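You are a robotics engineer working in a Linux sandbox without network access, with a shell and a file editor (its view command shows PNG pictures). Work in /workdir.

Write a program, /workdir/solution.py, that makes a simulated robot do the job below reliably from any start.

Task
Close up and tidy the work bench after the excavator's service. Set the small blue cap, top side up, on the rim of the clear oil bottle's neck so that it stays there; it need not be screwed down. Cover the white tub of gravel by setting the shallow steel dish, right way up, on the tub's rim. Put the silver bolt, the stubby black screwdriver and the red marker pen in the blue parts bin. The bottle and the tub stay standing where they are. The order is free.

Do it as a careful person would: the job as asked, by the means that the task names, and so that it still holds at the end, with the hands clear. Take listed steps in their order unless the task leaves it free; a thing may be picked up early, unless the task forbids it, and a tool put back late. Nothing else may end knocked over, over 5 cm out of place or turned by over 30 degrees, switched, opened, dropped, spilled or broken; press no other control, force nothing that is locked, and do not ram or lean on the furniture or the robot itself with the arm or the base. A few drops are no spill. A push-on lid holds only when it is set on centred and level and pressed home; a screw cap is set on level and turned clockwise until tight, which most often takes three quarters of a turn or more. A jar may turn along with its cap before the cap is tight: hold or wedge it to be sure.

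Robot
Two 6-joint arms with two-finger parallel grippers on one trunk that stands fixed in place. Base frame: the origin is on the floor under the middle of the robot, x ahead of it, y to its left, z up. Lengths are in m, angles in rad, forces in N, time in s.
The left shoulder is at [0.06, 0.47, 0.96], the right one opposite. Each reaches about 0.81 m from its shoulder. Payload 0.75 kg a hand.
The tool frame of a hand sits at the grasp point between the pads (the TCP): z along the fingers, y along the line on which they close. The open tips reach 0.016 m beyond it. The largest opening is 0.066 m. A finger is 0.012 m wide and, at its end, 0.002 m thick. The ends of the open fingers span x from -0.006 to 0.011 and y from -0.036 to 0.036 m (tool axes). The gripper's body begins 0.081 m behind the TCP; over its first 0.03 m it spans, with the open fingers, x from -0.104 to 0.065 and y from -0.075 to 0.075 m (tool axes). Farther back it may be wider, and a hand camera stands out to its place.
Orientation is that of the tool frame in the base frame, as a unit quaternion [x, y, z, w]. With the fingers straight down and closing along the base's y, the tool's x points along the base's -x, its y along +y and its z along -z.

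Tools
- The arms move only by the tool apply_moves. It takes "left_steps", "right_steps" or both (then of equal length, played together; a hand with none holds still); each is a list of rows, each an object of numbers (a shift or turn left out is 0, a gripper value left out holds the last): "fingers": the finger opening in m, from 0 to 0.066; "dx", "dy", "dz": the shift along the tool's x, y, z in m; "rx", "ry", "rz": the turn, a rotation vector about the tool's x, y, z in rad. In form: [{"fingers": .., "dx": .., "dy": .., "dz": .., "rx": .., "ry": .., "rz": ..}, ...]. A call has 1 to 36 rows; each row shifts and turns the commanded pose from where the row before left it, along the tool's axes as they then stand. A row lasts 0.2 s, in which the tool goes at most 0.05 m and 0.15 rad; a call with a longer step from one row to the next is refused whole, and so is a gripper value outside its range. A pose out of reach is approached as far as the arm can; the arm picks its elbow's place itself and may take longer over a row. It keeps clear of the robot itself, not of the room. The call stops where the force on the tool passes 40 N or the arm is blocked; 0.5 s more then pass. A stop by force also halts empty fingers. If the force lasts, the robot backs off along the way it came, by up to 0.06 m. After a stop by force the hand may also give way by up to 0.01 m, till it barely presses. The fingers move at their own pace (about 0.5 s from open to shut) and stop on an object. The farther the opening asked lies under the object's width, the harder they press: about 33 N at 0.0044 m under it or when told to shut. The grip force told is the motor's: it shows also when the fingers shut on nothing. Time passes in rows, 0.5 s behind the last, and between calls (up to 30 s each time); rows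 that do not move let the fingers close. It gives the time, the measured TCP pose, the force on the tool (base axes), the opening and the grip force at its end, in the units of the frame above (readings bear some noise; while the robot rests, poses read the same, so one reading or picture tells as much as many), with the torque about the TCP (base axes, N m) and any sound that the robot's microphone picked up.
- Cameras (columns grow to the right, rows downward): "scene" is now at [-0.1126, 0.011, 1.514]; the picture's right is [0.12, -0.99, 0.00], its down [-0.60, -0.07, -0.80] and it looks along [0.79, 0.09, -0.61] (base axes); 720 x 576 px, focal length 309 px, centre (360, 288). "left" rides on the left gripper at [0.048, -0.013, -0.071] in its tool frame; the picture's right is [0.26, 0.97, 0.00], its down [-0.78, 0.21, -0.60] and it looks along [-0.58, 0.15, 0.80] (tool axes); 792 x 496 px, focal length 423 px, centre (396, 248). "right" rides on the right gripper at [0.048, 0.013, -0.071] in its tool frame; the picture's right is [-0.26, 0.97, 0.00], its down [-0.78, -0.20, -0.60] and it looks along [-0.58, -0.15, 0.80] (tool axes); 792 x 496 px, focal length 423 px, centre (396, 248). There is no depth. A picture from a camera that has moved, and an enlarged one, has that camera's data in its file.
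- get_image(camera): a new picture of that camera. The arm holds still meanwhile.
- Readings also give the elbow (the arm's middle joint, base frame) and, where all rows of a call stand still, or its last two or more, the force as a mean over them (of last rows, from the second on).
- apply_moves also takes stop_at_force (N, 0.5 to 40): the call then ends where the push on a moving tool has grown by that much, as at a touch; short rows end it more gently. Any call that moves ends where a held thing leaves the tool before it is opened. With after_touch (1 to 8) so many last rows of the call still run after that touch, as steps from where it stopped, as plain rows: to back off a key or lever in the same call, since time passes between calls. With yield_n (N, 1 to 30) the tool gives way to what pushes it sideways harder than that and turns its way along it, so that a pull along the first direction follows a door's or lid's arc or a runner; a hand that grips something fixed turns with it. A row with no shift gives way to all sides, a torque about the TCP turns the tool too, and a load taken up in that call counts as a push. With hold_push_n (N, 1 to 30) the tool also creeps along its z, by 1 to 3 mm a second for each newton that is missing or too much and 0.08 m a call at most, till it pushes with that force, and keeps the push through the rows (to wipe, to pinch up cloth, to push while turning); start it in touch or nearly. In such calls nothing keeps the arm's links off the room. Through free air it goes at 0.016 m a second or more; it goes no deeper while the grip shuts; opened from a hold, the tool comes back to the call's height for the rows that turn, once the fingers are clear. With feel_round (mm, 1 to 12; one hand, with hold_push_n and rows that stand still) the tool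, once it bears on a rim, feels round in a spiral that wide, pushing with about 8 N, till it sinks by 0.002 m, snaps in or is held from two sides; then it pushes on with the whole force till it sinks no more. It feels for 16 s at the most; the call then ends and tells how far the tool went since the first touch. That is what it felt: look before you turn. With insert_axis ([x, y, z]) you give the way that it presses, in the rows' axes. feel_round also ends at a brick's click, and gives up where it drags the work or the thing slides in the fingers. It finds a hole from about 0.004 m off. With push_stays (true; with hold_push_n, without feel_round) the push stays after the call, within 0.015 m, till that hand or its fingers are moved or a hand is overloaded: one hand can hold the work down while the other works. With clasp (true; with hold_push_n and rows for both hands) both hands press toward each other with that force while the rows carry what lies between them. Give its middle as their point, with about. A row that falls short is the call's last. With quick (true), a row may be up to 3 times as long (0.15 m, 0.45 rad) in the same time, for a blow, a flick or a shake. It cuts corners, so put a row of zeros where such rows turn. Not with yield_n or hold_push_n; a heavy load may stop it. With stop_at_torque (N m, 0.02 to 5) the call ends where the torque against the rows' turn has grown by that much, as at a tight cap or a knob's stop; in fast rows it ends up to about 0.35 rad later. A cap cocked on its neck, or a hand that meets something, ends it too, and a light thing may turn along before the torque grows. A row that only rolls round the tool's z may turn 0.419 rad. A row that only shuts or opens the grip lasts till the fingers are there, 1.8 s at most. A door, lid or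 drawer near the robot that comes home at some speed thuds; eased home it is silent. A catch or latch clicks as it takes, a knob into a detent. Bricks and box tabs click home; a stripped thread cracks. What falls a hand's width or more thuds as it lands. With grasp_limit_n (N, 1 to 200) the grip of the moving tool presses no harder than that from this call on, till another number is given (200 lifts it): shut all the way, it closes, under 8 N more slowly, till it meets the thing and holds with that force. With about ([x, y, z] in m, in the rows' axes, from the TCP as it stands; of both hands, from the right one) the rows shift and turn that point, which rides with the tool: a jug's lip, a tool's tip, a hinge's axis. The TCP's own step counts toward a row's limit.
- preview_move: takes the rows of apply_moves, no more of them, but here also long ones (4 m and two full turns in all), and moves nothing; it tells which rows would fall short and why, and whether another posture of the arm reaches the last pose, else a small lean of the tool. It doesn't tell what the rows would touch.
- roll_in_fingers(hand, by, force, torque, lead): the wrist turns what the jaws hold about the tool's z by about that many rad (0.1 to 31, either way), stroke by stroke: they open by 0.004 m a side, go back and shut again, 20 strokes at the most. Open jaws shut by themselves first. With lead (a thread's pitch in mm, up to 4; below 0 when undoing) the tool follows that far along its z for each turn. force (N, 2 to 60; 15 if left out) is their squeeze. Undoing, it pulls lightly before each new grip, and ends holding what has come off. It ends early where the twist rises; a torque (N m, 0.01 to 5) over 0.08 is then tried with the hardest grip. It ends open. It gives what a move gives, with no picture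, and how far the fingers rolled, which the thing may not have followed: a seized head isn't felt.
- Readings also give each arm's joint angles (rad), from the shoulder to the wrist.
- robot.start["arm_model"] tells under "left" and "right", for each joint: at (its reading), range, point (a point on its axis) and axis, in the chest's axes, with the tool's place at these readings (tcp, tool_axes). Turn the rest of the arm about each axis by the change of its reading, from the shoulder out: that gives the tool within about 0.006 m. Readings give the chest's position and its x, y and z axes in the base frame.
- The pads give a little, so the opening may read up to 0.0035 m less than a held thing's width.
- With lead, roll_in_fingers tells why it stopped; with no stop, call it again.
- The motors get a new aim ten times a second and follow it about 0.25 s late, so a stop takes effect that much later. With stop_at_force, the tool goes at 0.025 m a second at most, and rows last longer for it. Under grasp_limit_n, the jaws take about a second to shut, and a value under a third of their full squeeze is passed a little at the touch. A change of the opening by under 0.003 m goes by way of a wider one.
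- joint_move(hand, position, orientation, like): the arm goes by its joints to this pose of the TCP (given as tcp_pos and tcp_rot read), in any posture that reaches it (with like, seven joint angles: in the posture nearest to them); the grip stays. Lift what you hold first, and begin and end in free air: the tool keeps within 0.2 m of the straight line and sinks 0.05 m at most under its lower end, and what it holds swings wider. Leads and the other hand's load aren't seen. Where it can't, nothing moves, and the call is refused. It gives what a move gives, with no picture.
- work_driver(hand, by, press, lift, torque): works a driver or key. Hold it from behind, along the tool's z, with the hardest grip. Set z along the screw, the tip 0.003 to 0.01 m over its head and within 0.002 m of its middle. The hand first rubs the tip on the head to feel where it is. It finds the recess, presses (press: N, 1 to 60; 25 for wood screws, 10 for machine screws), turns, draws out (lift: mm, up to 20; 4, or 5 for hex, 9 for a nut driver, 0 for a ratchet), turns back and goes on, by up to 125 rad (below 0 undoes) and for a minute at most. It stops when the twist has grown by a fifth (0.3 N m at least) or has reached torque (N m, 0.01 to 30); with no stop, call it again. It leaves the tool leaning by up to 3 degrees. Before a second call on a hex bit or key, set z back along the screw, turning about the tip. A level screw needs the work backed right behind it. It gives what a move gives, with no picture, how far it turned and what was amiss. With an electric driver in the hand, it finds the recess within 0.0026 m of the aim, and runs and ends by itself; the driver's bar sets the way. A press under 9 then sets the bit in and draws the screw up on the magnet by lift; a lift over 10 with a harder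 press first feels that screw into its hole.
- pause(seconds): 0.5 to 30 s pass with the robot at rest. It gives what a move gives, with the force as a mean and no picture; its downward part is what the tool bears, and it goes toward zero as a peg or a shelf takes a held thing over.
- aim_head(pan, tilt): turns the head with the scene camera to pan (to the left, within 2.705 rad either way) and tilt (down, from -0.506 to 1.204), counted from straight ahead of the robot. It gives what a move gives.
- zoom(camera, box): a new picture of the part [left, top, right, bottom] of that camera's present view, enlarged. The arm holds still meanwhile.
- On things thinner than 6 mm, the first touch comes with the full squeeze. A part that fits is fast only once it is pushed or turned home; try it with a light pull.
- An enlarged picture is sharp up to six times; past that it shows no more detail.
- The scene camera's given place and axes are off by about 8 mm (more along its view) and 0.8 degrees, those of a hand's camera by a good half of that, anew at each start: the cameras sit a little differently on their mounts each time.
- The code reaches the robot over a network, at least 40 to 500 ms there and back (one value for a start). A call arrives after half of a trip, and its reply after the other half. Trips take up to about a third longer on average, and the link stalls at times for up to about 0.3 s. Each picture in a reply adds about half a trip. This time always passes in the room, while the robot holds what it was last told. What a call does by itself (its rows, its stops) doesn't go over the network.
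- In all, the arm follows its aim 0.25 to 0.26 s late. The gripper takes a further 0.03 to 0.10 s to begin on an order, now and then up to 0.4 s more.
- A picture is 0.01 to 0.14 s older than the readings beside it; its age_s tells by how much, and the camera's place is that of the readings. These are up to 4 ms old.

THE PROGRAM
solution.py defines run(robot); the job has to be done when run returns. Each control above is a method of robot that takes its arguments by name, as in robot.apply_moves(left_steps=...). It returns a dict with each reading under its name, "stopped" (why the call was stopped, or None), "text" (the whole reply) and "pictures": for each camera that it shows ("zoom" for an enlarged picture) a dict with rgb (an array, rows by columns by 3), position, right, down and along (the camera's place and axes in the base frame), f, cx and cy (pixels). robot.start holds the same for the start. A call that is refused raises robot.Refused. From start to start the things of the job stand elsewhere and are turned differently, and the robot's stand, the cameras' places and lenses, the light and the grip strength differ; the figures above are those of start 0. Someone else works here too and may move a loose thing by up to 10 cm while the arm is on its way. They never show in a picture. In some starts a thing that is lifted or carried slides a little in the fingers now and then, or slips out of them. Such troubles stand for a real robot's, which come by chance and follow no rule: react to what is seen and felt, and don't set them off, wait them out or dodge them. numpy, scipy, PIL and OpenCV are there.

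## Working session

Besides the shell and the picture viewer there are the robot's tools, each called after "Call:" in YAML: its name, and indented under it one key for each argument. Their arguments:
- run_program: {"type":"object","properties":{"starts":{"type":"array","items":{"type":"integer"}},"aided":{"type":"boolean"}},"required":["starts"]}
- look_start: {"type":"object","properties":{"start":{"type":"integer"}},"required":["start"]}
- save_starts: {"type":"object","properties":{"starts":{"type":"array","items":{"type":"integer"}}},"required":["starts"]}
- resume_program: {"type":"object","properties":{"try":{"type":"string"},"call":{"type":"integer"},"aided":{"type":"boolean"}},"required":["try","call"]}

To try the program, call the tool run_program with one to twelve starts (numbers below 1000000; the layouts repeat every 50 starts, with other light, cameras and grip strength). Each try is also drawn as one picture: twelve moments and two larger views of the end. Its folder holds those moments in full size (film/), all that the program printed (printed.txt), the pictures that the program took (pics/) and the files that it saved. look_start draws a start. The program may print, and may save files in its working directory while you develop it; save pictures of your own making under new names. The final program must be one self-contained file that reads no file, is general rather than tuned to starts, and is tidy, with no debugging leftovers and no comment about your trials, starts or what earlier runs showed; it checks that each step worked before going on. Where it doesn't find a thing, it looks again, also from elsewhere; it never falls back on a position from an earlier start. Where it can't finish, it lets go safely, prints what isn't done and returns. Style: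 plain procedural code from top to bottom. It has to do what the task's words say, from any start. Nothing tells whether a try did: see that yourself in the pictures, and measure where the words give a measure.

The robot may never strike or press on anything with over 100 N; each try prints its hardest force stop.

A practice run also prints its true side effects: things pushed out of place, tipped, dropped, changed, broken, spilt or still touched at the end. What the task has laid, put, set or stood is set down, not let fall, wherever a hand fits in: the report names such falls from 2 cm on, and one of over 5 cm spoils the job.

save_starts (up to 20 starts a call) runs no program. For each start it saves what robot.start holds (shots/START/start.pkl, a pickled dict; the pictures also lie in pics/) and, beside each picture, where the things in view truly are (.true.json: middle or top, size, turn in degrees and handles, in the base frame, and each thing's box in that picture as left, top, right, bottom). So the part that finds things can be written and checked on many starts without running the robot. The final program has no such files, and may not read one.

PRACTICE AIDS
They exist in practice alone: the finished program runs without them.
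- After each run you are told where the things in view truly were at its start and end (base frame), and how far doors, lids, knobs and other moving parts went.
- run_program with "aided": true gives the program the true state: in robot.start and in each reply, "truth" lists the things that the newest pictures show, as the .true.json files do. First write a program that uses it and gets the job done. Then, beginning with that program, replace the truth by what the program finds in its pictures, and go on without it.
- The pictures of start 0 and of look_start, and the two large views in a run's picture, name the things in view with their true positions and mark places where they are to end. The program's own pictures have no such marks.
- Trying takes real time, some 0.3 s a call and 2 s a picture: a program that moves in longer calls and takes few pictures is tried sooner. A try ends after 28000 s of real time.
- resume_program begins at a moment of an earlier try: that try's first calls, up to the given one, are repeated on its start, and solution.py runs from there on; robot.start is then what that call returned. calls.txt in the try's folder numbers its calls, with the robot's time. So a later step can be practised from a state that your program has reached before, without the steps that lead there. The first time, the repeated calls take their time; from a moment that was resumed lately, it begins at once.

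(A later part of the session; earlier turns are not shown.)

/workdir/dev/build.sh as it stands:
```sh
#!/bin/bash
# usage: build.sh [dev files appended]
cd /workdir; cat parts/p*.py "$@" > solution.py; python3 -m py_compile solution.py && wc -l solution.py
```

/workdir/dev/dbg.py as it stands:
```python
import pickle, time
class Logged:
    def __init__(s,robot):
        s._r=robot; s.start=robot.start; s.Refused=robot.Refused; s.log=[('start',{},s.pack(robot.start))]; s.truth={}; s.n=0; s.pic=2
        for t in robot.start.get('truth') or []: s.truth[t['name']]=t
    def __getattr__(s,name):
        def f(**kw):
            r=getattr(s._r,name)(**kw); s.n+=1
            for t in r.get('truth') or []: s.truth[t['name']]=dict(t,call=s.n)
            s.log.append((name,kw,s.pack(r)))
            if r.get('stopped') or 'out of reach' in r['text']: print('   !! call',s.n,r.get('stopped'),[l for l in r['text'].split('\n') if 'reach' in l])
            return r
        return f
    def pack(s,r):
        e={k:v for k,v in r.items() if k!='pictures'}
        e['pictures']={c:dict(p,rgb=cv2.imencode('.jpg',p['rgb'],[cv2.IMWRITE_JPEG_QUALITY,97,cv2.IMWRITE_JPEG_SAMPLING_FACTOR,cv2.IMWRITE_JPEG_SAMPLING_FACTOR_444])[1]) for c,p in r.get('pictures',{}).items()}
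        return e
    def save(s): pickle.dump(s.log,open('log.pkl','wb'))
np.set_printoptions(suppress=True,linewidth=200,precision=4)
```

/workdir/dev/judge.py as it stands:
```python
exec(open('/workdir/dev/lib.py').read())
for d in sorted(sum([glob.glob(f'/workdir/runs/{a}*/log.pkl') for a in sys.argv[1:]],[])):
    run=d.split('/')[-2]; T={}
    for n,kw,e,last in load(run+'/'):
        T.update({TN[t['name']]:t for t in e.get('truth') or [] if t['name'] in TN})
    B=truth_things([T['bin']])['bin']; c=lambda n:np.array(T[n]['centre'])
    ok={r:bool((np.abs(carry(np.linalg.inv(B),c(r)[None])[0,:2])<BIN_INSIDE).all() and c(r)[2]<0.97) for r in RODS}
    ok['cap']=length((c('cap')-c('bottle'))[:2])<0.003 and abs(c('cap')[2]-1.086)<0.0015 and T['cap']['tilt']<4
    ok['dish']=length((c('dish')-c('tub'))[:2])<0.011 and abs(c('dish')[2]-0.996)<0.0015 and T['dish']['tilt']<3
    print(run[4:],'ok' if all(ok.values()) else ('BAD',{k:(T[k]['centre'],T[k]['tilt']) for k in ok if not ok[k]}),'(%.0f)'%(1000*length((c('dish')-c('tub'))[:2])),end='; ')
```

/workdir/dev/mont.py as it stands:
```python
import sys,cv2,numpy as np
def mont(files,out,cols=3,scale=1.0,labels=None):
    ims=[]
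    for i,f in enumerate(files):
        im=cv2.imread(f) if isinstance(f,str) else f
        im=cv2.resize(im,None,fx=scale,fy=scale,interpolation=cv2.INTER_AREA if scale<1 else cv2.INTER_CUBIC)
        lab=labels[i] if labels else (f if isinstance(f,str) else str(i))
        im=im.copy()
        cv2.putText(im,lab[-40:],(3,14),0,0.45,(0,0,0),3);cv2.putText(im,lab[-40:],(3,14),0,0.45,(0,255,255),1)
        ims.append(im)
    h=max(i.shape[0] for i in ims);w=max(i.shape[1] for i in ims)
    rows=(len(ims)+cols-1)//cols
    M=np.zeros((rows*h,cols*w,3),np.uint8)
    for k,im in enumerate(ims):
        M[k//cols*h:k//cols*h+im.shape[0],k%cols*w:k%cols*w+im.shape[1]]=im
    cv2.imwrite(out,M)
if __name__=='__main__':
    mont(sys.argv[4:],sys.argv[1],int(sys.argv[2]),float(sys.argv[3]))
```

```bash
cd /workdir && dev/build.sh dev/dbg.py dev/trace.py
```

```text
1997 solution.py
```

Call:
run_program:
  starts: [208,209,210,211,213,214,216,217,218,219,220,221]
  aided: true

```text
start 208: the program ran to its end; ended at 389 s after 291 calls; force stops 0; side effects: none; picture: runs/042_start208/film.png
truly, at the start (base frame, m): lid middle [0.49, -0.25, 0.908], turned -90.0 degrees; bottle of hydraulic oil middle [0.461, -0.097, 0.994], turned 78.0 degrees; steel parts dish middle [0.592, 0.199, 0.921], turned -176.0 degrees; tub of model gravel middle [0.544, 0.036, 0.943], turned 82.0 degrees; marker pen middle [0.354, 0.449, 0.909], turned -77.0 degrees; parts bin middle [0.562, 0.404, 0.962], turned 72.0 degrees; stubby screwdriver middle [0.324, 0.227, 0.916], turned 98.0 degrees; bolt middle [0.434, 0.17, 0.909], turned -115.0 degrees
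truly, at the end (base frame, m): lid middle [0.463, -0.097, 1.086], turned -74.0 degrees; bottle of hydraulic oil middle [0.463, -0.097, 0.994], turned 78.0 degrees; steel parts dish middle [0.545, 0.035, 0.996], turned 139.0 degrees; tub of model gravel middle [0.544, 0.036, 0.943], turned 82.0 degrees; parts bin middle [0.562, 0.404, 0.962], turned 72.0 degrees; stubby screwdriver middle [0.59, 0.402, 0.92], turned -108.0 degrees; left bench drawer middle [0.468, 0.465, 0.789], slid to 0.0 (shut 0.0, open 0.34)
truly, parts that move: left bench drawer slides from 0 (shut) to 340 (open) mm: 0 at the start, 0 to 0 on the way, 0 at the end; kitchen scale tare button slides from 0 (shut) to 2 (open) mm: -0 at the start, -0 to -0 on the way, -0 at the end; right bench drawer slides from 0 (shut) to 340 (open) mm: 0 at the start, 0 to 0 on the way, 0 at the end; charger start key slides from 0 (shut) to 2 (open) mm: -0 at the start, -0 to -0 on the way, -0 at the end; oil flow dial turns from -120 (shut) to 120 (open) degrees: 0 at the start, 0 to 0 on the way, 0 at the end; right stick turns from 0 (shut) to 25 (open) degrees: 0 at the start, 0 to 0 on the way, 0 at the end; transmitter power switch slides from -12 (shut) to 0 (open) mm: -0 at the start, -0 to -0 on the way, -0 at the end; right stick sideways turns from 0 (shut) to 25 (open) degrees: -0 at the start, -0 to -0 on the way, -0 at the end
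All done.

start 209: the program ran to its end; ended at 392 s after 305 calls; force stops 2, the hardest at 40 N; side effects: none; picture: runs/042_start209/film.png
truly, at the start (base frame, m): lid middle [0.49, -0.55, 0.908], turned -90.0 degrees; bottle of hydraulic oil middle [0.529, -0.434, 0.994], turned -85.0 degrees; steel parts dish middle [0.57, -0.09, 0.921], turned -90.0 degrees; tub of model gravel middle [0.43, -0.298, 0.943], turned -105.0 degrees; marker pen middle [0.367, 0.395, 0.909], turned 82.0 degrees; parts bin middle [0.486, 0.146, 0.962], turned 91.0 degrees; stubby screwdriver middle [0.341, 0.008, 0.916], turned -17.0 degrees; bolt middle [0.366, -0.187, 0.909], turned 164.0 degrees; kitchen scale tare button middle [0.584, 0.305, 0.919], slid to -0.0 (shut 0.0, open 0.002)
truly, at the end (base frame, m): lid middle [0.532, -0.434, 1.086], turned -98.0 degrees; bottle of hydraulic oil middle [0.532, -0.434, 0.994], turned -85.0 degrees; steel parts dish middle [0.433, -0.297, 0.996], turned -103.0 degrees; tub of model gravel middle [0.43, -0.298, 0.943], turned -105.0 degrees; marker pen middle [0.502, 0.149, 0.913], turned 125.0 degrees; parts bin middle [0.486, 0.146, 0.962], turned 91.0 degrees; stubby screwdriver middle [0.425, 0.167, 0.92], turned 120.0 degrees; bolt middle [0.496, 0.122, 0.911], turned 125.0 degrees; kitchen scale tare button middle [0.584, 0.305, 0.919], slid to -0.0 (shut 0.0, open 0.002); right bench drawer middle [0.468, -0.42, 0.789], slid to 0.0 (shut 0.0, open 0.34)
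truly, parts that move: kitchen scale tare button slides from 0 (shut) to 2 (open) mm: -0 at the start, -0 to -0 on the way, -0 at the end; right bench drawer slides from 0 (shut) to 340 (open) mm: 0 at the start, 0 to 0 on the way, 0 at the end; left bench drawer slides from 0 (shut) to 340 (open) mm: 0 at the start, 0 to 0 on the way, 0 at the end; charger start key slides from 0 (shut) to 2 (open) mm: -0 at the start, -0 to -0 on the way, -0 at the end; oil flow dial turns from -120 (shut) to 120 (open) degrees: 0 at the start, 0 to 0 on the way, 0 at the end; right stick sideways turns from 0 (shut) to 25 (open) degrees: -0 at the start, -0 to -0 on the way, -0 at the end; right stick turns from 0 (shut) to 25 (open) degrees: 0 at the start, 0 to 0 on the way, 0 at the end; transmitter power switch slides from -12 (shut) to 0 (open) mm: -0 at the start, -0 to -0 on the way, -0 at the end
All done.

start 210: the program ran to its end; ended at 532 s after 324 calls; force stops 0; side effects: none; picture: runs/042_start210/film.png
truly, at the start (base frame, m): lid middle [0.44, -0.4, 0.908], turned -90.0 degrees; bottle of hydraulic oil middle [0.335, -0.212, 0.994], turned 82.0 degrees; steel parts dish middle [0.525, 0.064, 0.921], turned -8.0 degrees; tub of model gravel middle [0.49, -0.13, 0.943], turned -80.0 degrees; marker pen middle [0.33, 0.498, 0.909], turned 151.0 degrees; parts bin middle [0.538, 0.304, 0.962], turned 89.0 degrees; stubby screwdriver middle [0.351, 0.079, 0.916], turned -160.0 degrees; bolt middle [0.335, -0.051, 0.909], turned -90.0 degrees; kitchen scale tare button middle [0.534, 0.455, 0.919], slid to -0.0 (shut 0.0, open 0.002); kitchen scale middle [0.62, 0.51, 0.909], turned -90.0 degrees; left bench drawer middle [0.418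, 0.315, 0.789], slid to 0.0 (shut 0.0, open 0.34); right bench drawer middle [0.418, -0.27, 0.789], slid to 0.0 (shut 0.0, open 0.34)
truly, at the end (base frame, m): lid middle [0.335, -0.212, 1.086], turned -58.0 degrees; bottle of hydraulic oil middle [0.335, -0.212, 0.994], turned 82.0 degrees; steel parts dish middle [0.488, -0.129, 0.996], turned 71.0 degrees; tub of model gravel middle [0.49, -0.13, 0.943], turned -80.0 degrees; marker pen middle [0.571, 0.303, 0.913], turned -59.0 degrees; parts bin middle [0.538, 0.304, 0.962], turned 89.0 degrees; stubby screwdriver middle [0.518, 0.3, 0.92], turned 102.0 degrees; bolt middle [0.612, 0.333, 0.912], turned -91.0 degrees; kitchen scale tare button middle [0.534, 0.455, 0.919], slid to -0.0 (shut 0.0, open 0.002); kitchen scale middle [0.62, 0.51, 0.909], turned -90.0 degrees; left bench drawer middle [0.418, 0.315, 0.789], slid to 0.0 (shut 0.0, open 0.34)
truly, parts that move: kitchen scale tare button slides from 0 (shut) to 2 (open) mm: -0 at the start, -0 to -0 on the way, -0 at the end; left bench drawer slides from 0 (shut) to 340 (open) mm: 0 at the start, 0 to 0 on the way, 0 at the end; right bench drawer slides from 0 (shut) to 340 (open) mm: 0 at the start, 0 to 0 on the way, 0 at the end; charger start key slides from 0 (shut) to 2 (open) mm: -0 at the start, -0 to -0 on the way, -0 at the end; oil flow dial turns from -120 (shut) to 120 (open) degrees: 0 at the start, 0 to 0 on the way, 0 at the end; transmitter power switch slides from -12 (shut) to 0 (open) mm: -0 at the start, -0 to -0 on the way, -0 at the end; right stick turns from 0 (shut) to 25 (open) degrees: 0 at the start, 0 to 0 on the way, 0 at the end; left stick turns from 0 (shut) to 25 (open) degrees: 0 at the start, 0 to 0 on the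 way, 0 at the end
Starting over: the marker is not where it was.
All done.

start 211: the program ran to its end; ended at 445 s after 340 calls; force stops 0; side effects: none; picture: runs/042_start211/film.png
truly, at the start (base frame, m): lid middle [0.54, -0.45, 0.908], turned -90.0 degrees; bottle of hydraulic oil middle [0.451, -0.294, 0.994], turned 51.0 degrees; steel parts dish middle [0.62, 0.01, 0.921], turned -90.0 degrees; tub of model gravel middle [0.598, -0.226, 0.943], turned 165.0 degrees; marker pen middle [0.409, 0.33, 0.909], turned 92.0 degrees; parts bin middle [0.57, 0.219, 0.962], turned -73.0 degrees; stubby screwdriver middle [0.41, 0.06, 0.916], turned -178.0 degrees; bolt middle [0.423, -0.062, 0.909], turned -66.0 degrees; kitchen scale tare button middle [0.634, 0.405, 0.919], slid to -0.0 (shut 0.0, open 0.002)
truly, at the end (base frame, m): lid middle [0.453, -0.294, 1.086], turned -69.0 degrees; bottle of hydraulic oil middle [0.453, -0.294, 0.994], turned 51.0 degrees; steel parts dish middle [0.596, -0.23, 0.996], turned -154.0 degrees; tub of model gravel middle [0.596, -0.228, 0.943], turned 168.0 degrees; marker pen middle [0.537, 0.204, 0.913], turned -44.0 degrees; parts bin middle [0.57, 0.219, 0.962], turned -73.0 degrees; stubby screwdriver middle [0.609, 0.221, 0.92], turned 123.0 degrees; bolt middle [0.507, 0.173, 0.911], turned -77.0 degrees
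truly, parts that move: kitchen scale tare button slides from 0 (shut) to 2 (open) mm: -0 at the start, -0 to -0 on the way, -0 at the end; left bench drawer slides from 0 (shut) to 340 (open) mm: 0 at the start, 0 to 0 on the way, 0 at the end; charger start key slides from 0 (shut) to 2 (open) mm: -0 at the start, -0 to -0 on the way, -0 at the end; right bench drawer slides from 0 (shut) to 340 (open) mm: 0 at the start, 0 to 0 on the way, 0 at the end; transmitter power switch slides from -12 (shut) to 0 (open) mm: -0 at the start, -0 to -0 on the way, -0 at the end
Starting over: the marker is not where it was.
All done.

start 213: the program ran to its end; ended at 483 s after 325 calls; force stops 0; side effects: none; picture: runs/042_start213/film.png
truly, at the start (base frame, m): lid middle [0.49, -0.4, 0.908], turned -90.0 degrees; bottle of hydraulic oil middle [0.517, -0.156, 0.994], turned -40.0 degrees; steel parts dish middle [0.59, 0.053, 0.921], turned -89.0 degrees; tub of model gravel middle [0.358, -0.128, 0.943], turned 129.0 degrees; marker pen middle [0.521, 0.376, 0.909], turned 21.0 degrees; parts bin middle [0.525, 0.235, 0.962], turned -87.0 degrees; stubby screwdriver middle [0.432, 0.066, 0.916], turned -2.0 degrees; bolt middle [0.341, 0.103, 0.909], turned 98.0 degrees; kitchen scale tare button middle [0.584, 0.455, 0.919], slid to -0.0 (shut 0.0, open 0.002); left bench drawer middle [0.468, 0.315, 0.789], slid to 0.0 (shut 0.0, open 0.34); kitchen scale middle [0.67, 0.51, 0.909], turned -90.0 degrees
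truly, at the end (base frame, m): lid middle [0.517, -0.156, 1.086], turned -65.0 degrees; bottle of hydraulic oil middle [0.517, -0.156, 0.994], turned -40.0 degrees; steel parts dish middle [0.357, -0.129, 0.996], turned -140.0 degrees; tub of model gravel middle [0.358, -0.128, 0.943], turned 129.0 degrees; marker pen middle [0.482, 0.234, 0.913], turned 132.0 degrees; parts bin middle [0.525, 0.235, 0.962], turned -87.0 degrees; stubby screwdriver middle [0.57, 0.238, 0.92], turned 91.0 degrees; bolt middle [0.528, 0.258, 0.913], turned -88.0 degrees
truly, parts that move: kitchen scale tare button slides from 0 (shut) to 2 (open) mm: -0 at the start, -0 to -0 on the way, -0 at the end; left bench drawer slides from 0 (shut) to 340 (open) mm: 0 at the start, 0 to 0 on the way, 0 at the end; charger start key slides from 0 (shut) to 2 (open) mm: -0 at the start, -0 to -0 on the way, -0 at the end; right bench drawer slides from 0 (shut) to 340 (open) mm: 0 at the start, 0 to 0 on the way, 0 at the end; oil flow dial turns from -120 (shut) to 120 (open) degrees: 0 at the start, 0 to 0 on the way, 0 at the end; transmitter power switch slides from -12 (shut) to 0 (open) mm: -0 at the start, -0 to -0 on the way, -0 at the end; right stick turns from 0 (shut) to 25 (open) degrees: 0 at the start, 0 to 0 on the way, 0 at the end; right stick sideways turns from 0 (shut) to 25 (open) degrees: -0 at the start, -0 to -0 on the way, -0 at the end
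All done.

start 214: the program ran to its end; ended at 374 s after 279 calls; force stops 0; side effects: none; picture: runs/042_start214/film.png
truly, at the start (base frame, m): lid middle [0.54, -0.3, 0.908], turned -90.0 degrees; bottle of hydraulic oil middle [0.452, -0.133, 0.994], turned -70.0 degrees; steel parts dish middle [0.62, 0.16, 0.921], turned -90.0 degrees; tub of model gravel middle [0.566, -0.004, 0.943], turned -78.0 degrees; marker pen middle [0.438, 0.493, 0.909], turned -175.0 degrees; parts bin middle [0.536, 0.349, 0.962], turned -79.0 degrees; stubby screwdriver middle [0.441, 0.163, 0.916], turned 85.0 degrees; bolt middle [0.438, -0.024, 0.909], turned 145.0 degrees
truly, at the end (base frame, m): lid middle [0.452, -0.132, 1.086], turned -68.0 degrees; bottle of hydraulic oil middle [0.452, -0.132, 0.994], turned -70.0 degrees; steel parts dish middle [0.562, 0.003, 0.996], turned -152.0 degrees; tub of model gravel middle [0.566, -0.004, 0.943], turned -78.0 degrees; marker pen middle [0.526, 0.347, 0.913], turned 137.0 degrees; parts bin middle [0.536, 0.349, 0.962], turned -79.0 degrees; stubby screwdriver middle [0.481, 0.331, 0.92], turned 118.0 degrees; bolt middle [0.596, 0.342, 0.913], turned 131.0 degrees; kitchen scale tare button middle [0.634, 0.555, 0.919], slid to -0.0 (shut 0.0, open 0.002)
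truly, parts that move: kitchen scale tare button slides from 0 (shut) to 2 (open) mm: -0 at the start, -0 to -0 on the way, -0 at the end; left bench drawer slides from 0 (shut) to 340 (open) mm: 0 at the start, 0 to 0 on the way, 0 at the end; charger start key slides from 0 (shut) to 2 (open) mm: -0 at the start, -0 to -0 on the way, -0 at the end; oil flow dial turns from -120 (shut) to 120 (open) degrees: 0 at the start, 0 to 0 on the way, 0 at the end; transmitter power switch slides from -12 (shut) to 0 (open) mm: -0 at the start, -0 to -0 on the way, -0 at the end; right stick turns from 0 (shut) to 25 (open) degrees: 0 at the start, 0 to 0 on the way, 0 at the end; right stick sideways turns from 0 (shut) to 25 (open) degrees: -0 at the start, -0 to -0 on the way, -0 at the end; right bench drawer slides from 0 (shut) to 340 (open) mm: 0 at the start, 0 to 0 on the way, 0 at the end
All done.

start 216: the program ran to its end; ended at 559 s after 341 calls; force stops 0; side effects: none; picture: runs/042_start216/film.png
truly, at the start (base frame, m): lid middle [0.54, -0.35, 0.908], turned -90.0 degrees; bottle of hydraulic oil middle [0.405, -0.115, 0.994], turned 167.0 degrees; steel parts dish middle [0.624, 0.118, 0.921], turned -170.0 degrees; tub of model gravel middle [0.599, -0.163, 0.943], turned -54.0 degrees; marker pen middle [0.517, 0.497, 0.909], turned 30.0 degrees; parts bin middle [0.555, 0.298, 0.962], turned -91.0 degrees; stubby screwdriver middle [0.371, 0.17, 0.916], turned 98.0 degrees; bolt middle [0.46, 0.086, 0.909], turned -7.0 degrees; kitchen scale tare button middle [0.634, 0.505, 0.919], slid to -0.0 (shut 0.0, open 0.002); left bench drawer middle [0.518, 0.365, 0.789], slid to 0.0 (shut 0.0, open 0.34)
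truly, at the end (base frame, m): lid middle [0.405, -0.115, 1.086], turned -57.0 degrees; bottle of hydraulic oil middle [0.405, -0.115, 0.994], turned 167.0 degrees; steel parts dish middle [0.6, -0.163, 0.996], turned 174.0 degrees; tub of model gravel middle [0.599, -0.163, 0.943], turned -54.0 degrees; marker pen middle [0.52, 0.295, 0.913], turned -122.0 degrees; parts bin middle [0.555, 0.298, 0.962], turned -91.0 degrees; stubby screwdriver middle [0.584, 0.292, 0.92], turned 86.0 degrees
truly, parts that move: kitchen scale tare button slides from 0 (shut) to 2 (open) mm: -0 at the start, -0 to -0 on the way, -0 at the end; left bench drawer slides from 0 (shut) to 340 (open) mm: 0 at the start, 0 to 0 on the way, 0 at the end; charger start key slides from 0 (shut) to 2 (open) mm: -0 at the start, -0 to -0 on the way, -0 at the end; oil flow dial turns from -120 (shut) to 120 (open) degrees: 0 at the start, 0 to 0 on the way, 0 at the end; right bench drawer slides from 0 (shut) to 340 (open) mm: 0 at the start, 0 to 0 on the way, 0 at the end; transmitter power switch slides from -12 (shut) to 0 (open) mm: -0 at the start, -0 to -0 on the way, -0 at the end; right stick turns from 0 (shut) to 25 (open) degrees: 0 at the start, 0 to 0 on the way, 0 at the end; right stick sideways turns from 0 (shut) to 25 (open) degrees: -0 at the start, -0 to -0 on the way, -0 at the end
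All done.

start 217: the program ran to its end; ended at 450 s after 348 calls; force stops 0; side effects: none; picture: runs/042_start217/film.png
truly, at the start (base frame, m): lid middle [0.54, -0.45, 0.908], turned -90.0 degrees; bottle of hydraulic oil middle [0.58, -0.314, 0.994], turned -116.0 degrees; steel parts dish middle [0.607, -0.01, 0.921], turned -79.0 degrees; tub of model gravel middle [0.533, -0.187, 0.943], turned 170.0 degrees; marker pen middle [0.412, 0.393, 0.909], turned 106.0 degrees; parts bin middle [0.626, 0.239, 0.962], turned -76.0 degrees; stubby screwdriver middle [0.381, 0.054, 0.916], turned -83.0 degrees; bolt middle [0.374, -0.138, 0.909], turned -102.0 degrees; kitchen scale tare button middle [0.634, 0.405, 0.919], slid to -0.0 (shut 0.0, open 0.002)
truly, at the end (base frame, m): lid middle [0.58, -0.314, 1.086], turned -80.0 degrees; bottle of hydraulic oil middle [0.58, -0.314, 0.994], turned -116.0 degrees; steel parts dish middle [0.533, -0.188, 0.996], turned -69.0 degrees; tub of model gravel middle [0.533, -0.187, 0.943], turned 170.0 degrees; marker pen middle [0.592, 0.232, 0.913], turned 70.0 degrees; parts bin middle [0.626, 0.239, 0.962], turned -76.0 degrees; stubby screwdriver middle [0.666, 0.23, 0.92], turned -35.0 degrees; bolt middle [0.625, 0.212, 0.912], turned -55.0 degrees; kitchen scale tare button middle [0.634, 0.405, 0.919], slid to -0.0 (shut 0.0, open 0.002)
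truly, parts that move: kitchen scale tare button slides from 0 (shut) to 2 (open) mm: -0 at the start, -0 to -0 on the way, -0 at the end; left bench drawer slides from 0 (shut) to 340 (open) mm: 0 at the start, 0 to 0 on the way, 0 at the end; right bench drawer slides from 0 (shut) to 340 (open) mm: 0 at the start, 0 to 0 on the way, 0 at the end; oil flow dial turns from -120 (shut) to 120 (open) degrees: 0 at the start, 0 to 0 on the way, 0 at the end; right stick sideways turns from 0 (shut) to 25 (open) degrees: -0 at the start, -0 to -0 on the way, -0 at the end; right stick turns from 0 (shut) to 25 (open) degrees: 0 at the start, 0 to 0 on the way, 0 at the end; right track lever turns from 0 (shut) to 25 (open) degrees: 0 at the start, 0 to 0 on the way, 0 at the end; left stick sideways turns from 0 (shut) to 25 (open) degrees: -0 at the start, -0 to -0 on the way, -0 at the end
Starting over: the screwdriver needs another grip.
All done.

start 218: the program ran to its end; ended at 511 s after 395 calls; force stops 0; side effects: none; picture: runs/042_start218/film.png
truly, at the start (base frame, m): lid middle [0.44, -0.3, 0.908], turned -90.0 degrees; bottle of hydraulic oil middle [0.397, -0.121, 0.994], turned 89.0 degrees; steel parts dish middle [0.543, 0.154, 0.921], turned 6.0 degrees; tub of model gravel middle [0.458, -0.004, 0.943], turned 179.0 degrees; marker pen middle [0.318, 0.573, 0.909], turned -140.0 degrees; parts bin middle [0.457, 0.388, 0.962], turned -103.0 degrees; stubby screwdriver middle [0.312, 0.196, 0.916], turned -78.0 degrees; bolt middle [0.394, 0.117, 0.909], turned 41.0 degrees
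truly, at the end (base frame, m): lid middle [0.398, -0.12, 1.086], turned -64.0 degrees; bottle of hydraulic oil middle [0.398, -0.12, 0.994], turned 89.0 degrees; steel parts dish middle [0.459, -0.006, 0.996], turned -35.0 degrees; tub of model gravel middle [0.458, -0.004, 0.943], turned 179.0 degrees; marker pen middle [0.424, 0.399, 0.913], turned 107.0 degrees; parts bin middle [0.457, 0.388, 0.962], turned -103.0 degrees; stubby screwdriver middle [0.479, 0.384, 0.92], turned -108.0 degrees; left bench drawer middle [0.418, 0.415, 0.789], slid to 0.0 (shut 0.0, open 0.34); kitchen scale middle [0.62, 0.61, 0.909], turned -90.0 degrees
truly, parts that move: left bench drawer slides from 0 (shut) to 340 (open) mm: 0 at the start, 0 to 0 on the way, 0 at the end; charger start key slides from 0 (shut) to 2 (open) mm: -0 at the start, -0 to -0 on the way, -0 at the end; kitchen scale tare button slides from 0 (shut) to 2 (open) mm: -0 at the start, -0 to -0 on the way, -0 at the end; oil flow dial turns from -120 (shut) to 120 (open) degrees: 0 at the start, 0 to 0 on the way, 0 at the end; transmitter power switch slides from -12 (shut) to 0 (open) mm: -0 at the start, -0 to -0 on the way, -0 at the end; right stick turns from 0 (shut) to 25 (open) degrees: 0 at the start, 0 to 0 on the way, 0 at the end; right stick sideways turns from 0 (shut) to 25 (open) degrees: -0 at the start, -0 to -0 on the way, -0 at the end; right track lever turns from 0 (shut) to 25 (open) degrees: 0 at the start, 0 to 0 on the way, 0 at the end
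Starting over: the bolt is not where it was.
Trying again: the cap does not come to rest where it should.
All done.

start 219: the program ran to its end; ended at 564 s after 360 calls; force stops 0; side effects: none; picture: runs/042_start219/film.png
truly, at the start (base frame, m): lid middle [0.54, -0.4, 0.908], turned -90.0 degrees; bottle of hydraulic oil middle [0.576, -0.252, 0.994], turned -12.0 degrees; steel parts dish middle [0.646, 0.05, 0.921], turned -92.0 degrees; tub of model gravel middle [0.45, 0.0, 0.943], turned 95.0 degrees; marker pen middle [0.526, 0.554, 0.909], turned 150.0 degrees; parts bin middle [0.534, 0.281, 0.962], turned -78.0 degrees; stubby screwdriver middle [0.394, 0.12, 0.916], turned 165.0 degrees; bolt middle [0.507, 0.15, 0.909], turned 163.0 degrees; kitchen scale tare button middle [0.634, 0.455, 0.919], slid to -0.0 (shut 0.0, open 0.002)
truly, at the end (base frame, m): lid middle [0.576, -0.252, 1.086], turned -77.0 degrees; bottle of hydraulic oil middle [0.576, -0.252, 0.994], turned -12.0 degrees; steel parts dish middle [0.449, 0.0, 0.996], turned -69.0 degrees; tub of model gravel middle [0.449, 0.001, 0.943], turned 95.0 degrees; marker pen middle [0.515, 0.312, 0.913], turned 145.0 degrees; parts bin middle [0.53, 0.313, 0.962], turned -75.0 degrees; stubby screwdriver middle [0.493, 0.299, 0.926], turned 103.0 degrees; bolt middle [0.553, 0.348, 0.912], turned -80.0 degrees; kitchen scale tare button middle [0.634, 0.455, 0.919], slid to -0.0 (shut 0.0, open 0.002)
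truly, parts that move: kitchen scale tare button slides from 0 (shut) to 2 (open) mm: -0 at the start, -0 to -0 on the way, -0 at the end; left bench drawer slides from 0 (shut) to 340 (open) mm: 0 at the start, 0 to 0 on the way, 0 at the end; charger start key slides from 0 (shut) to 2 (open) mm: -0 at the start, -0 to -0 on the way, -0 at the end; right bench drawer slides from 0 (shut) to 340 (open) mm: 0 at the start, 0 to 0 on the way, 0 at the end; oil flow dial turns from -120 (shut) to 120 (open) degrees: 0 at the start, 0 to 0 on the way, 0 at the end; right stick sideways turns from 0 (shut) to 25 (open) degrees: -0 at the start, -0 to -0 on the way, -0 at the end; right stick turns from 0 (shut) to 25 (open) degrees: 0 at the start, 0 to 0 on the way, 0 at the end; right track lever turns from 0 (shut) to 25 (open) degrees: 0 at the start, 0 to 0 on the way, 0 at the end
All done.

start 220: the program ran to its end; ended at 505 s after 289 calls; force stops 0; side effects: none; picture: runs/042_start220/film.png
truly, at the start (base frame, m): lid middle [0.44, -0.4, 0.908], turned -90.0 degrees; bottle of hydraulic oil middle [0.311, -0.164, 0.994], turned -169.0 degrees; steel parts dish middle [0.548, 0.055, 0.921], turned -92.0 degrees; tub of model gravel middle [0.483, -0.199, 0.943], turned 114.0 degrees; marker pen middle [0.435, 0.514, 0.909], turned 57.0 degrees; parts bin middle [0.463, 0.275, 0.962], turned 76.0 degrees; stubby screwdriver middle [0.296, -0.022, 0.916], turned -136.0 degrees; bolt middle [0.392, 0.014, 0.909], turned 50.0 degrees; kitchen scale tare button middle [0.534, 0.455, 0.919], slid to -0.0 (shut 0.0, open 0.002); kitchen scale middle [0.62, 0.51, 0.909], turned -90.0 degrees; left bench drawer middle [0.418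, 0.315, 0.789], slid to 0.0 (shut 0.0, open 0.34); right bench drawer middle [0.418, -0.27, 0.789], slid to 0.0 (shut 0.0, open 0.34)
truly, at the end (base frame, m): lid middle [0.311, -0.164, 1.086], turned -49.0 degrees; bottle of hydraulic oil middle [0.311, -0.164, 0.994], turned -169.0 degrees; steel parts dish middle [0.48, -0.197, 0.996], turned -125.0 degrees; tub of model gravel middle [0.483, -0.199, 0.943], turned 114.0 degrees; marker pen middle [0.446, 0.285, 0.913], turned 112.0 degrees; parts bin middle [0.463, 0.275, 0.962], turned 76.0 degrees; stubby screwdriver middle [0.508, 0.262, 0.92], turned -102.0 degrees; bolt middle [0.421, 0.254, 0.913], turned 84.0 degrees; kitchen scale middle [0.62, 0.51, 0.909], turned -90.0 degrees; left bench drawer middle [0.418, 0.315, 0.789], slid to 0.0 (shut 0.0, open 0.34)
truly, parts that move: kitchen scale tare button slides from 0 (shut) to 2 (open) mm: -0 at the start, -0 to -0 on the way, -0 at the end; left bench drawer slides from 0 (shut) to 340 (open) mm: 0 at the start, 0 to 0 on the way, 0 at the end; right bench drawer slides from 0 (shut) to 340 (open) mm: 0 at the start, 0 to 0 on the way, 0 at the end; charger start key slides from 0 (shut) to 2 (open) mm: -0 at the start, -0 to -0 on the way, -0 at the end; oil flow dial turns from -120 (shut) to 120 (open) degrees: 0 at the start, 0 to 0 on the way, 0 at the end; transmitter power switch slides from -12 (shut) to 0 (open) mm: -0 at the start, -0 to -0 on the way, -0 at the end; right stick turns from 0 (shut) to 25 (open) degrees: 0 at the start, 0 to 0 on the way, 0 at the end; left stick turns from 0 (shut) to 25 (open) degrees: 0 at the start, 0 to 0 on the way, 0 at the end
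All done.

start 221: the program ran to its end; ended at 505 s after 325 calls; force stops 0; side effects: none; picture: runs/042_start221/film.png
truly, at the start (base frame, m): lid middle [0.54, -0.4, 0.908], turned -90.0 degrees; bottle of hydraulic oil middle [0.504, -0.307, 0.994], turned 34.0 degrees; steel parts dish middle [0.62, 0.06, 0.921], turned -90.0 degrees; tub of model gravel middle [0.422, -0.161, 0.943], turned -34.0 degrees; marker pen middle [0.446, 0.43, 0.909], turned 75.0 degrees; parts bin middle [0.57, 0.247, 0.962], turned 100.0 degrees; stubby screwdriver middle [0.393, 0.191, 0.916], turned -70.0 degrees; bolt middle [0.41, -0.014, 0.909], turned 19.0 degrees; kitchen scale tare button middle [0.634, 0.455, 0.919], slid to -0.0 (shut 0.0, open 0.002)
truly, at the end (base frame, m): lid middle [0.504, -0.307, 1.086], turned -125.0 degrees; bottle of hydraulic oil middle [0.504, -0.307, 0.994], turned 34.0 degrees; steel parts dish middle [0.421, -0.157, 0.996], turned -153.0 degrees; tub of model gravel middle [0.422, -0.161, 0.943], turned -34.0 degrees; marker pen middle [0.599, 0.251, 0.913], turned 64.0 degrees; parts bin middle [0.57, 0.247, 0.962], turned 100.0 degrees; bolt middle [0.647, 0.234, 0.911], turned 106.0 degrees
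truly, parts that move: kitchen scale tare button slides from 0 (shut) to 2 (open) mm: -0 at the start, -0 to -0 on the way, -0 at the end; left bench drawer slides from 0 (shut) to 340 (open) mm: 0 at the start, 0 to 0 on the way, 0 at the end; charger start key slides from 0 (shut) to 2 (open) mm: -0 at the start, -0 to -0 on the way, -0 at the end; right bench drawer slides from 0 (shut) to 340 (open) mm: 0 at the start, 0 to 0 on the way, 0 at the end; oil flow dial turns from -120 (shut) to 120 (open) degrees: 0 at the start, 0 to 0 on the way, 0 at the end; transmitter power switch slides from -12 (shut) to 0 (open) mm: -0 at the start, -0 to -0 on the way, -0 at the end; right stick sideways turns from 0 (shut) to 25 (open) degrees: -0 at the start, -0 to -0 on the way, -0 at the end; right stick turns from 0 (shut) to 25 (open) degrees: 0 at the start, 0 to 0 on the way, 0 at the end
Starting over: the bolt has slipped out of the fingers.
All done.
```

```bash
cd /workdir && ls && ls parts dev && wc -l solution.py parts/* && cat dev/build.sh && diff -r parts /tmp/parts_v14 && echo same; python3 dev/judge.py 042
```

```text
__pycache__
dev
parts
pics
runs
shots
solution.py
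start0
view
dev:
base.py
benchset.py
benchtest.py
binset.py
bintest.py
bintest2.py
bintest3.py
blind.py
build.sh
cache.py
capdrift.py
d1.py
dbg.py
dense.py
dishhold.py
dishscene.py
drop.py
e2.py
e3.py
e4.py
e5.py
e6.py
e7.py
exp_lift.py
falsetest.py
far.py
far2.py
fling.py
fliptest.py
force.py
grasptest.py
griptest.py
hemtest.py
hidtest.py
insp.py
jt.py
judge.py
kin.py
lib.py
loadset.py
loadtest.py
loadview.py
mem.py
mont.py
moved.py
near.py
notes.sh
partial.py
pics.py
plan_all.py
profile.py
reg.py
replan.py
resume.py
rim.py
rimtest.py
sceneset.py
scenetest.py
shapefit.py
slides.py
slips.py
solution_10of10.py
stops.py
sub.py
swivel.py
t1.py
t2.py
t2.sh
t2s.py
t2v.py
t3.py
t4.py
t5.py
t6.py
t7.py
t8.py
t9.py
tags.py
tr.py
trace.py
truth.py
v1.py
v2.py
v3.py
v4.py
wall.py

parts:
p0_head.py
p1_arm.py
p2_cam.py
p3_shape.py
p4_find.py
p4_track.py
p5_plan.py
p6_job.py
  1997 solution.py
    19 parts/p0_head.py
   314 parts/p1_arm.py
   253 parts/p2_cam.py
    93 parts/p3_shape.py
   239 parts/p4_find.py
   190 parts/p4_track.py
   398 parts/p5_plan.py
   389 parts/p6_job.py
  3892 total
#!/bin/bash
# usage: build.sh [dev files appended]
cd /workdir; cat parts/p*.py "$@" > solution.py; python3 -m py_compile solution.py && wc -l solution.py
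same
start208 ok (1); start209 ok (3); start210 ok (2); start211 ok (2); start213 ok (1); start214 ok (8); start216 ok (1); start217 ok (1); start218 ok (2); start219 ok (1); start220 ok (4); start221 ok (4); 
```

```bash
cd /workdir && dev/build.sh && grep -n "open(\|truth\|imwrite\|save\|pickle\|json" solution.py | head; grep -n "print" solution.py; sed -n 1,40p solution.py; python3 -m pyflakes solution.py 2>/dev/null | head
```

```text
1895 solution.py
1785:            print(f"Trying again: {trouble}.")
1810:        print(f"Starting over: {trouble}.")
1889:                print(f"Left for later: {trouble}.")
1892:        print(f"Stopped: {trouble}.")
1895:    print("Not done: " + "; ".join(undone) + "." if undone else "All done.")
"""Close up and tidy the work bench: cap on the bottle, dish on the tub, small parts in the bin."""
import itertools
from types import SimpleNamespace

import cv2
import numpy as np
from scipy.ndimage import gaussian_filter1d
from scipy.optimize import least_squares, minimize
from scipy.spatial.transform import Rotation

HANDS = ("left", "right")
BENCH_Z = 0.9
UP = np.array([0.0, 0.0, 1.0])


class Trouble(Exception):
    """A step that did not work and has to be tried anew."""


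# ---------------------------------------------------------------- geometry

def turn(axis, angle):
    """Rotation matrices about the x, y or z axis (0, 1 or 2)."""
    c, s = np.cos(angle), np.sin(angle)
    i, j = (axis + 1) % 3, (axis + 2) % 3
    m = np.zeros(np.shape(c) + (3, 3))
    m[..., axis, axis] = 1
    m[..., i, i], m[..., i, j], m[..., j, i], m[..., j, j] = c, -s, s, c
    return m


def rotation(vector):
    return Rotation.from_rotvec(vector).as_matrix()


def rotation_vector(matrix):
    return Rotation.from_matrix(matrix).as_rotvec()


def frame(position, axes):
```

```bash
cd /workdir && cat dev/judge.py dev/insp.py
```

```text
exec(open('/workdir/dev/lib.py').read())
for d in sorted(sum([glob.glob(f'/workdir/runs/{a}*/log.pkl') for a in sys.argv[1:]],[])):
    run=d.split('/')[-2]; T={}
    for n,kw,e,last in load(run+'/'):
        T.update({TN[t['name']]:t for t in e.get('truth') or [] if t['name'] in TN})
    B=truth_things([T['bin']])['bin']; c=lambda n:np.array(T[n]['centre'])
    ok={r:bool((np.abs(carry(np.linalg.inv(B),c(r)[None])[0,:2])<BIN_INSIDE).all() and c(r)[2]<0.97) for r in RODS}
    ok['cap']=length((c('cap')-c('bottle'))[:2])<0.003 and abs(c('cap')[2]-1.086)<0.0015 and T['cap']['tilt']<4
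    ok['dish']=length((c('dish')-c('tub'))[:2])<0.011 and abs(c('dish')[2]-0.996)<0.0015 and T['dish']['tilt']<3
    print(run[4:],'ok' if all(ok.values()) else ('BAD',{k:(T[k]['centre'],T[k]['tilt']) for k in ok if not ok[k]}),'(%.0f)'%(1000*length((c('dish')-c('tub'))[:2])),end='; ')
"""Montage of the inspection pictures (hand picture followed by a full survey) of runs."""
import sys,glob,os,re
sys.path.insert(0,'/workdir/dev')
from mont import mont
files=[];labs=[]
for run in sys.argv[1:]:
    fs=sorted(glob.glob(f'/workdir/runs/{run}/pics/*.png'),key=lambda f:int(os.path.basename(f).split('_')[0]))
    pick=[]
    for i,f in enumerate(fs):
        if re.search('left|right',os.path.basename(f)) and len(fs)>i+8 and all('zoom' in g for g in fs[i+1:i+9]):
            pick.append(f)
    pick=pick[2:][-3:]
    files+=pick;labs+=[run+' '+os.path.basename(f) for f in pick]
mont(files,'/workdir/view/m.png',3,0.6,labs)
```

```bash
cd /workdir && wc -l solution.py && cat parts/p*.py | diff - solution.py && echo clean && cp solution.py dev/solution_v14.py && ls runs | tail -3
```

```text
1895 solution.py
clean
042_start219
042_start220
042_start221
```

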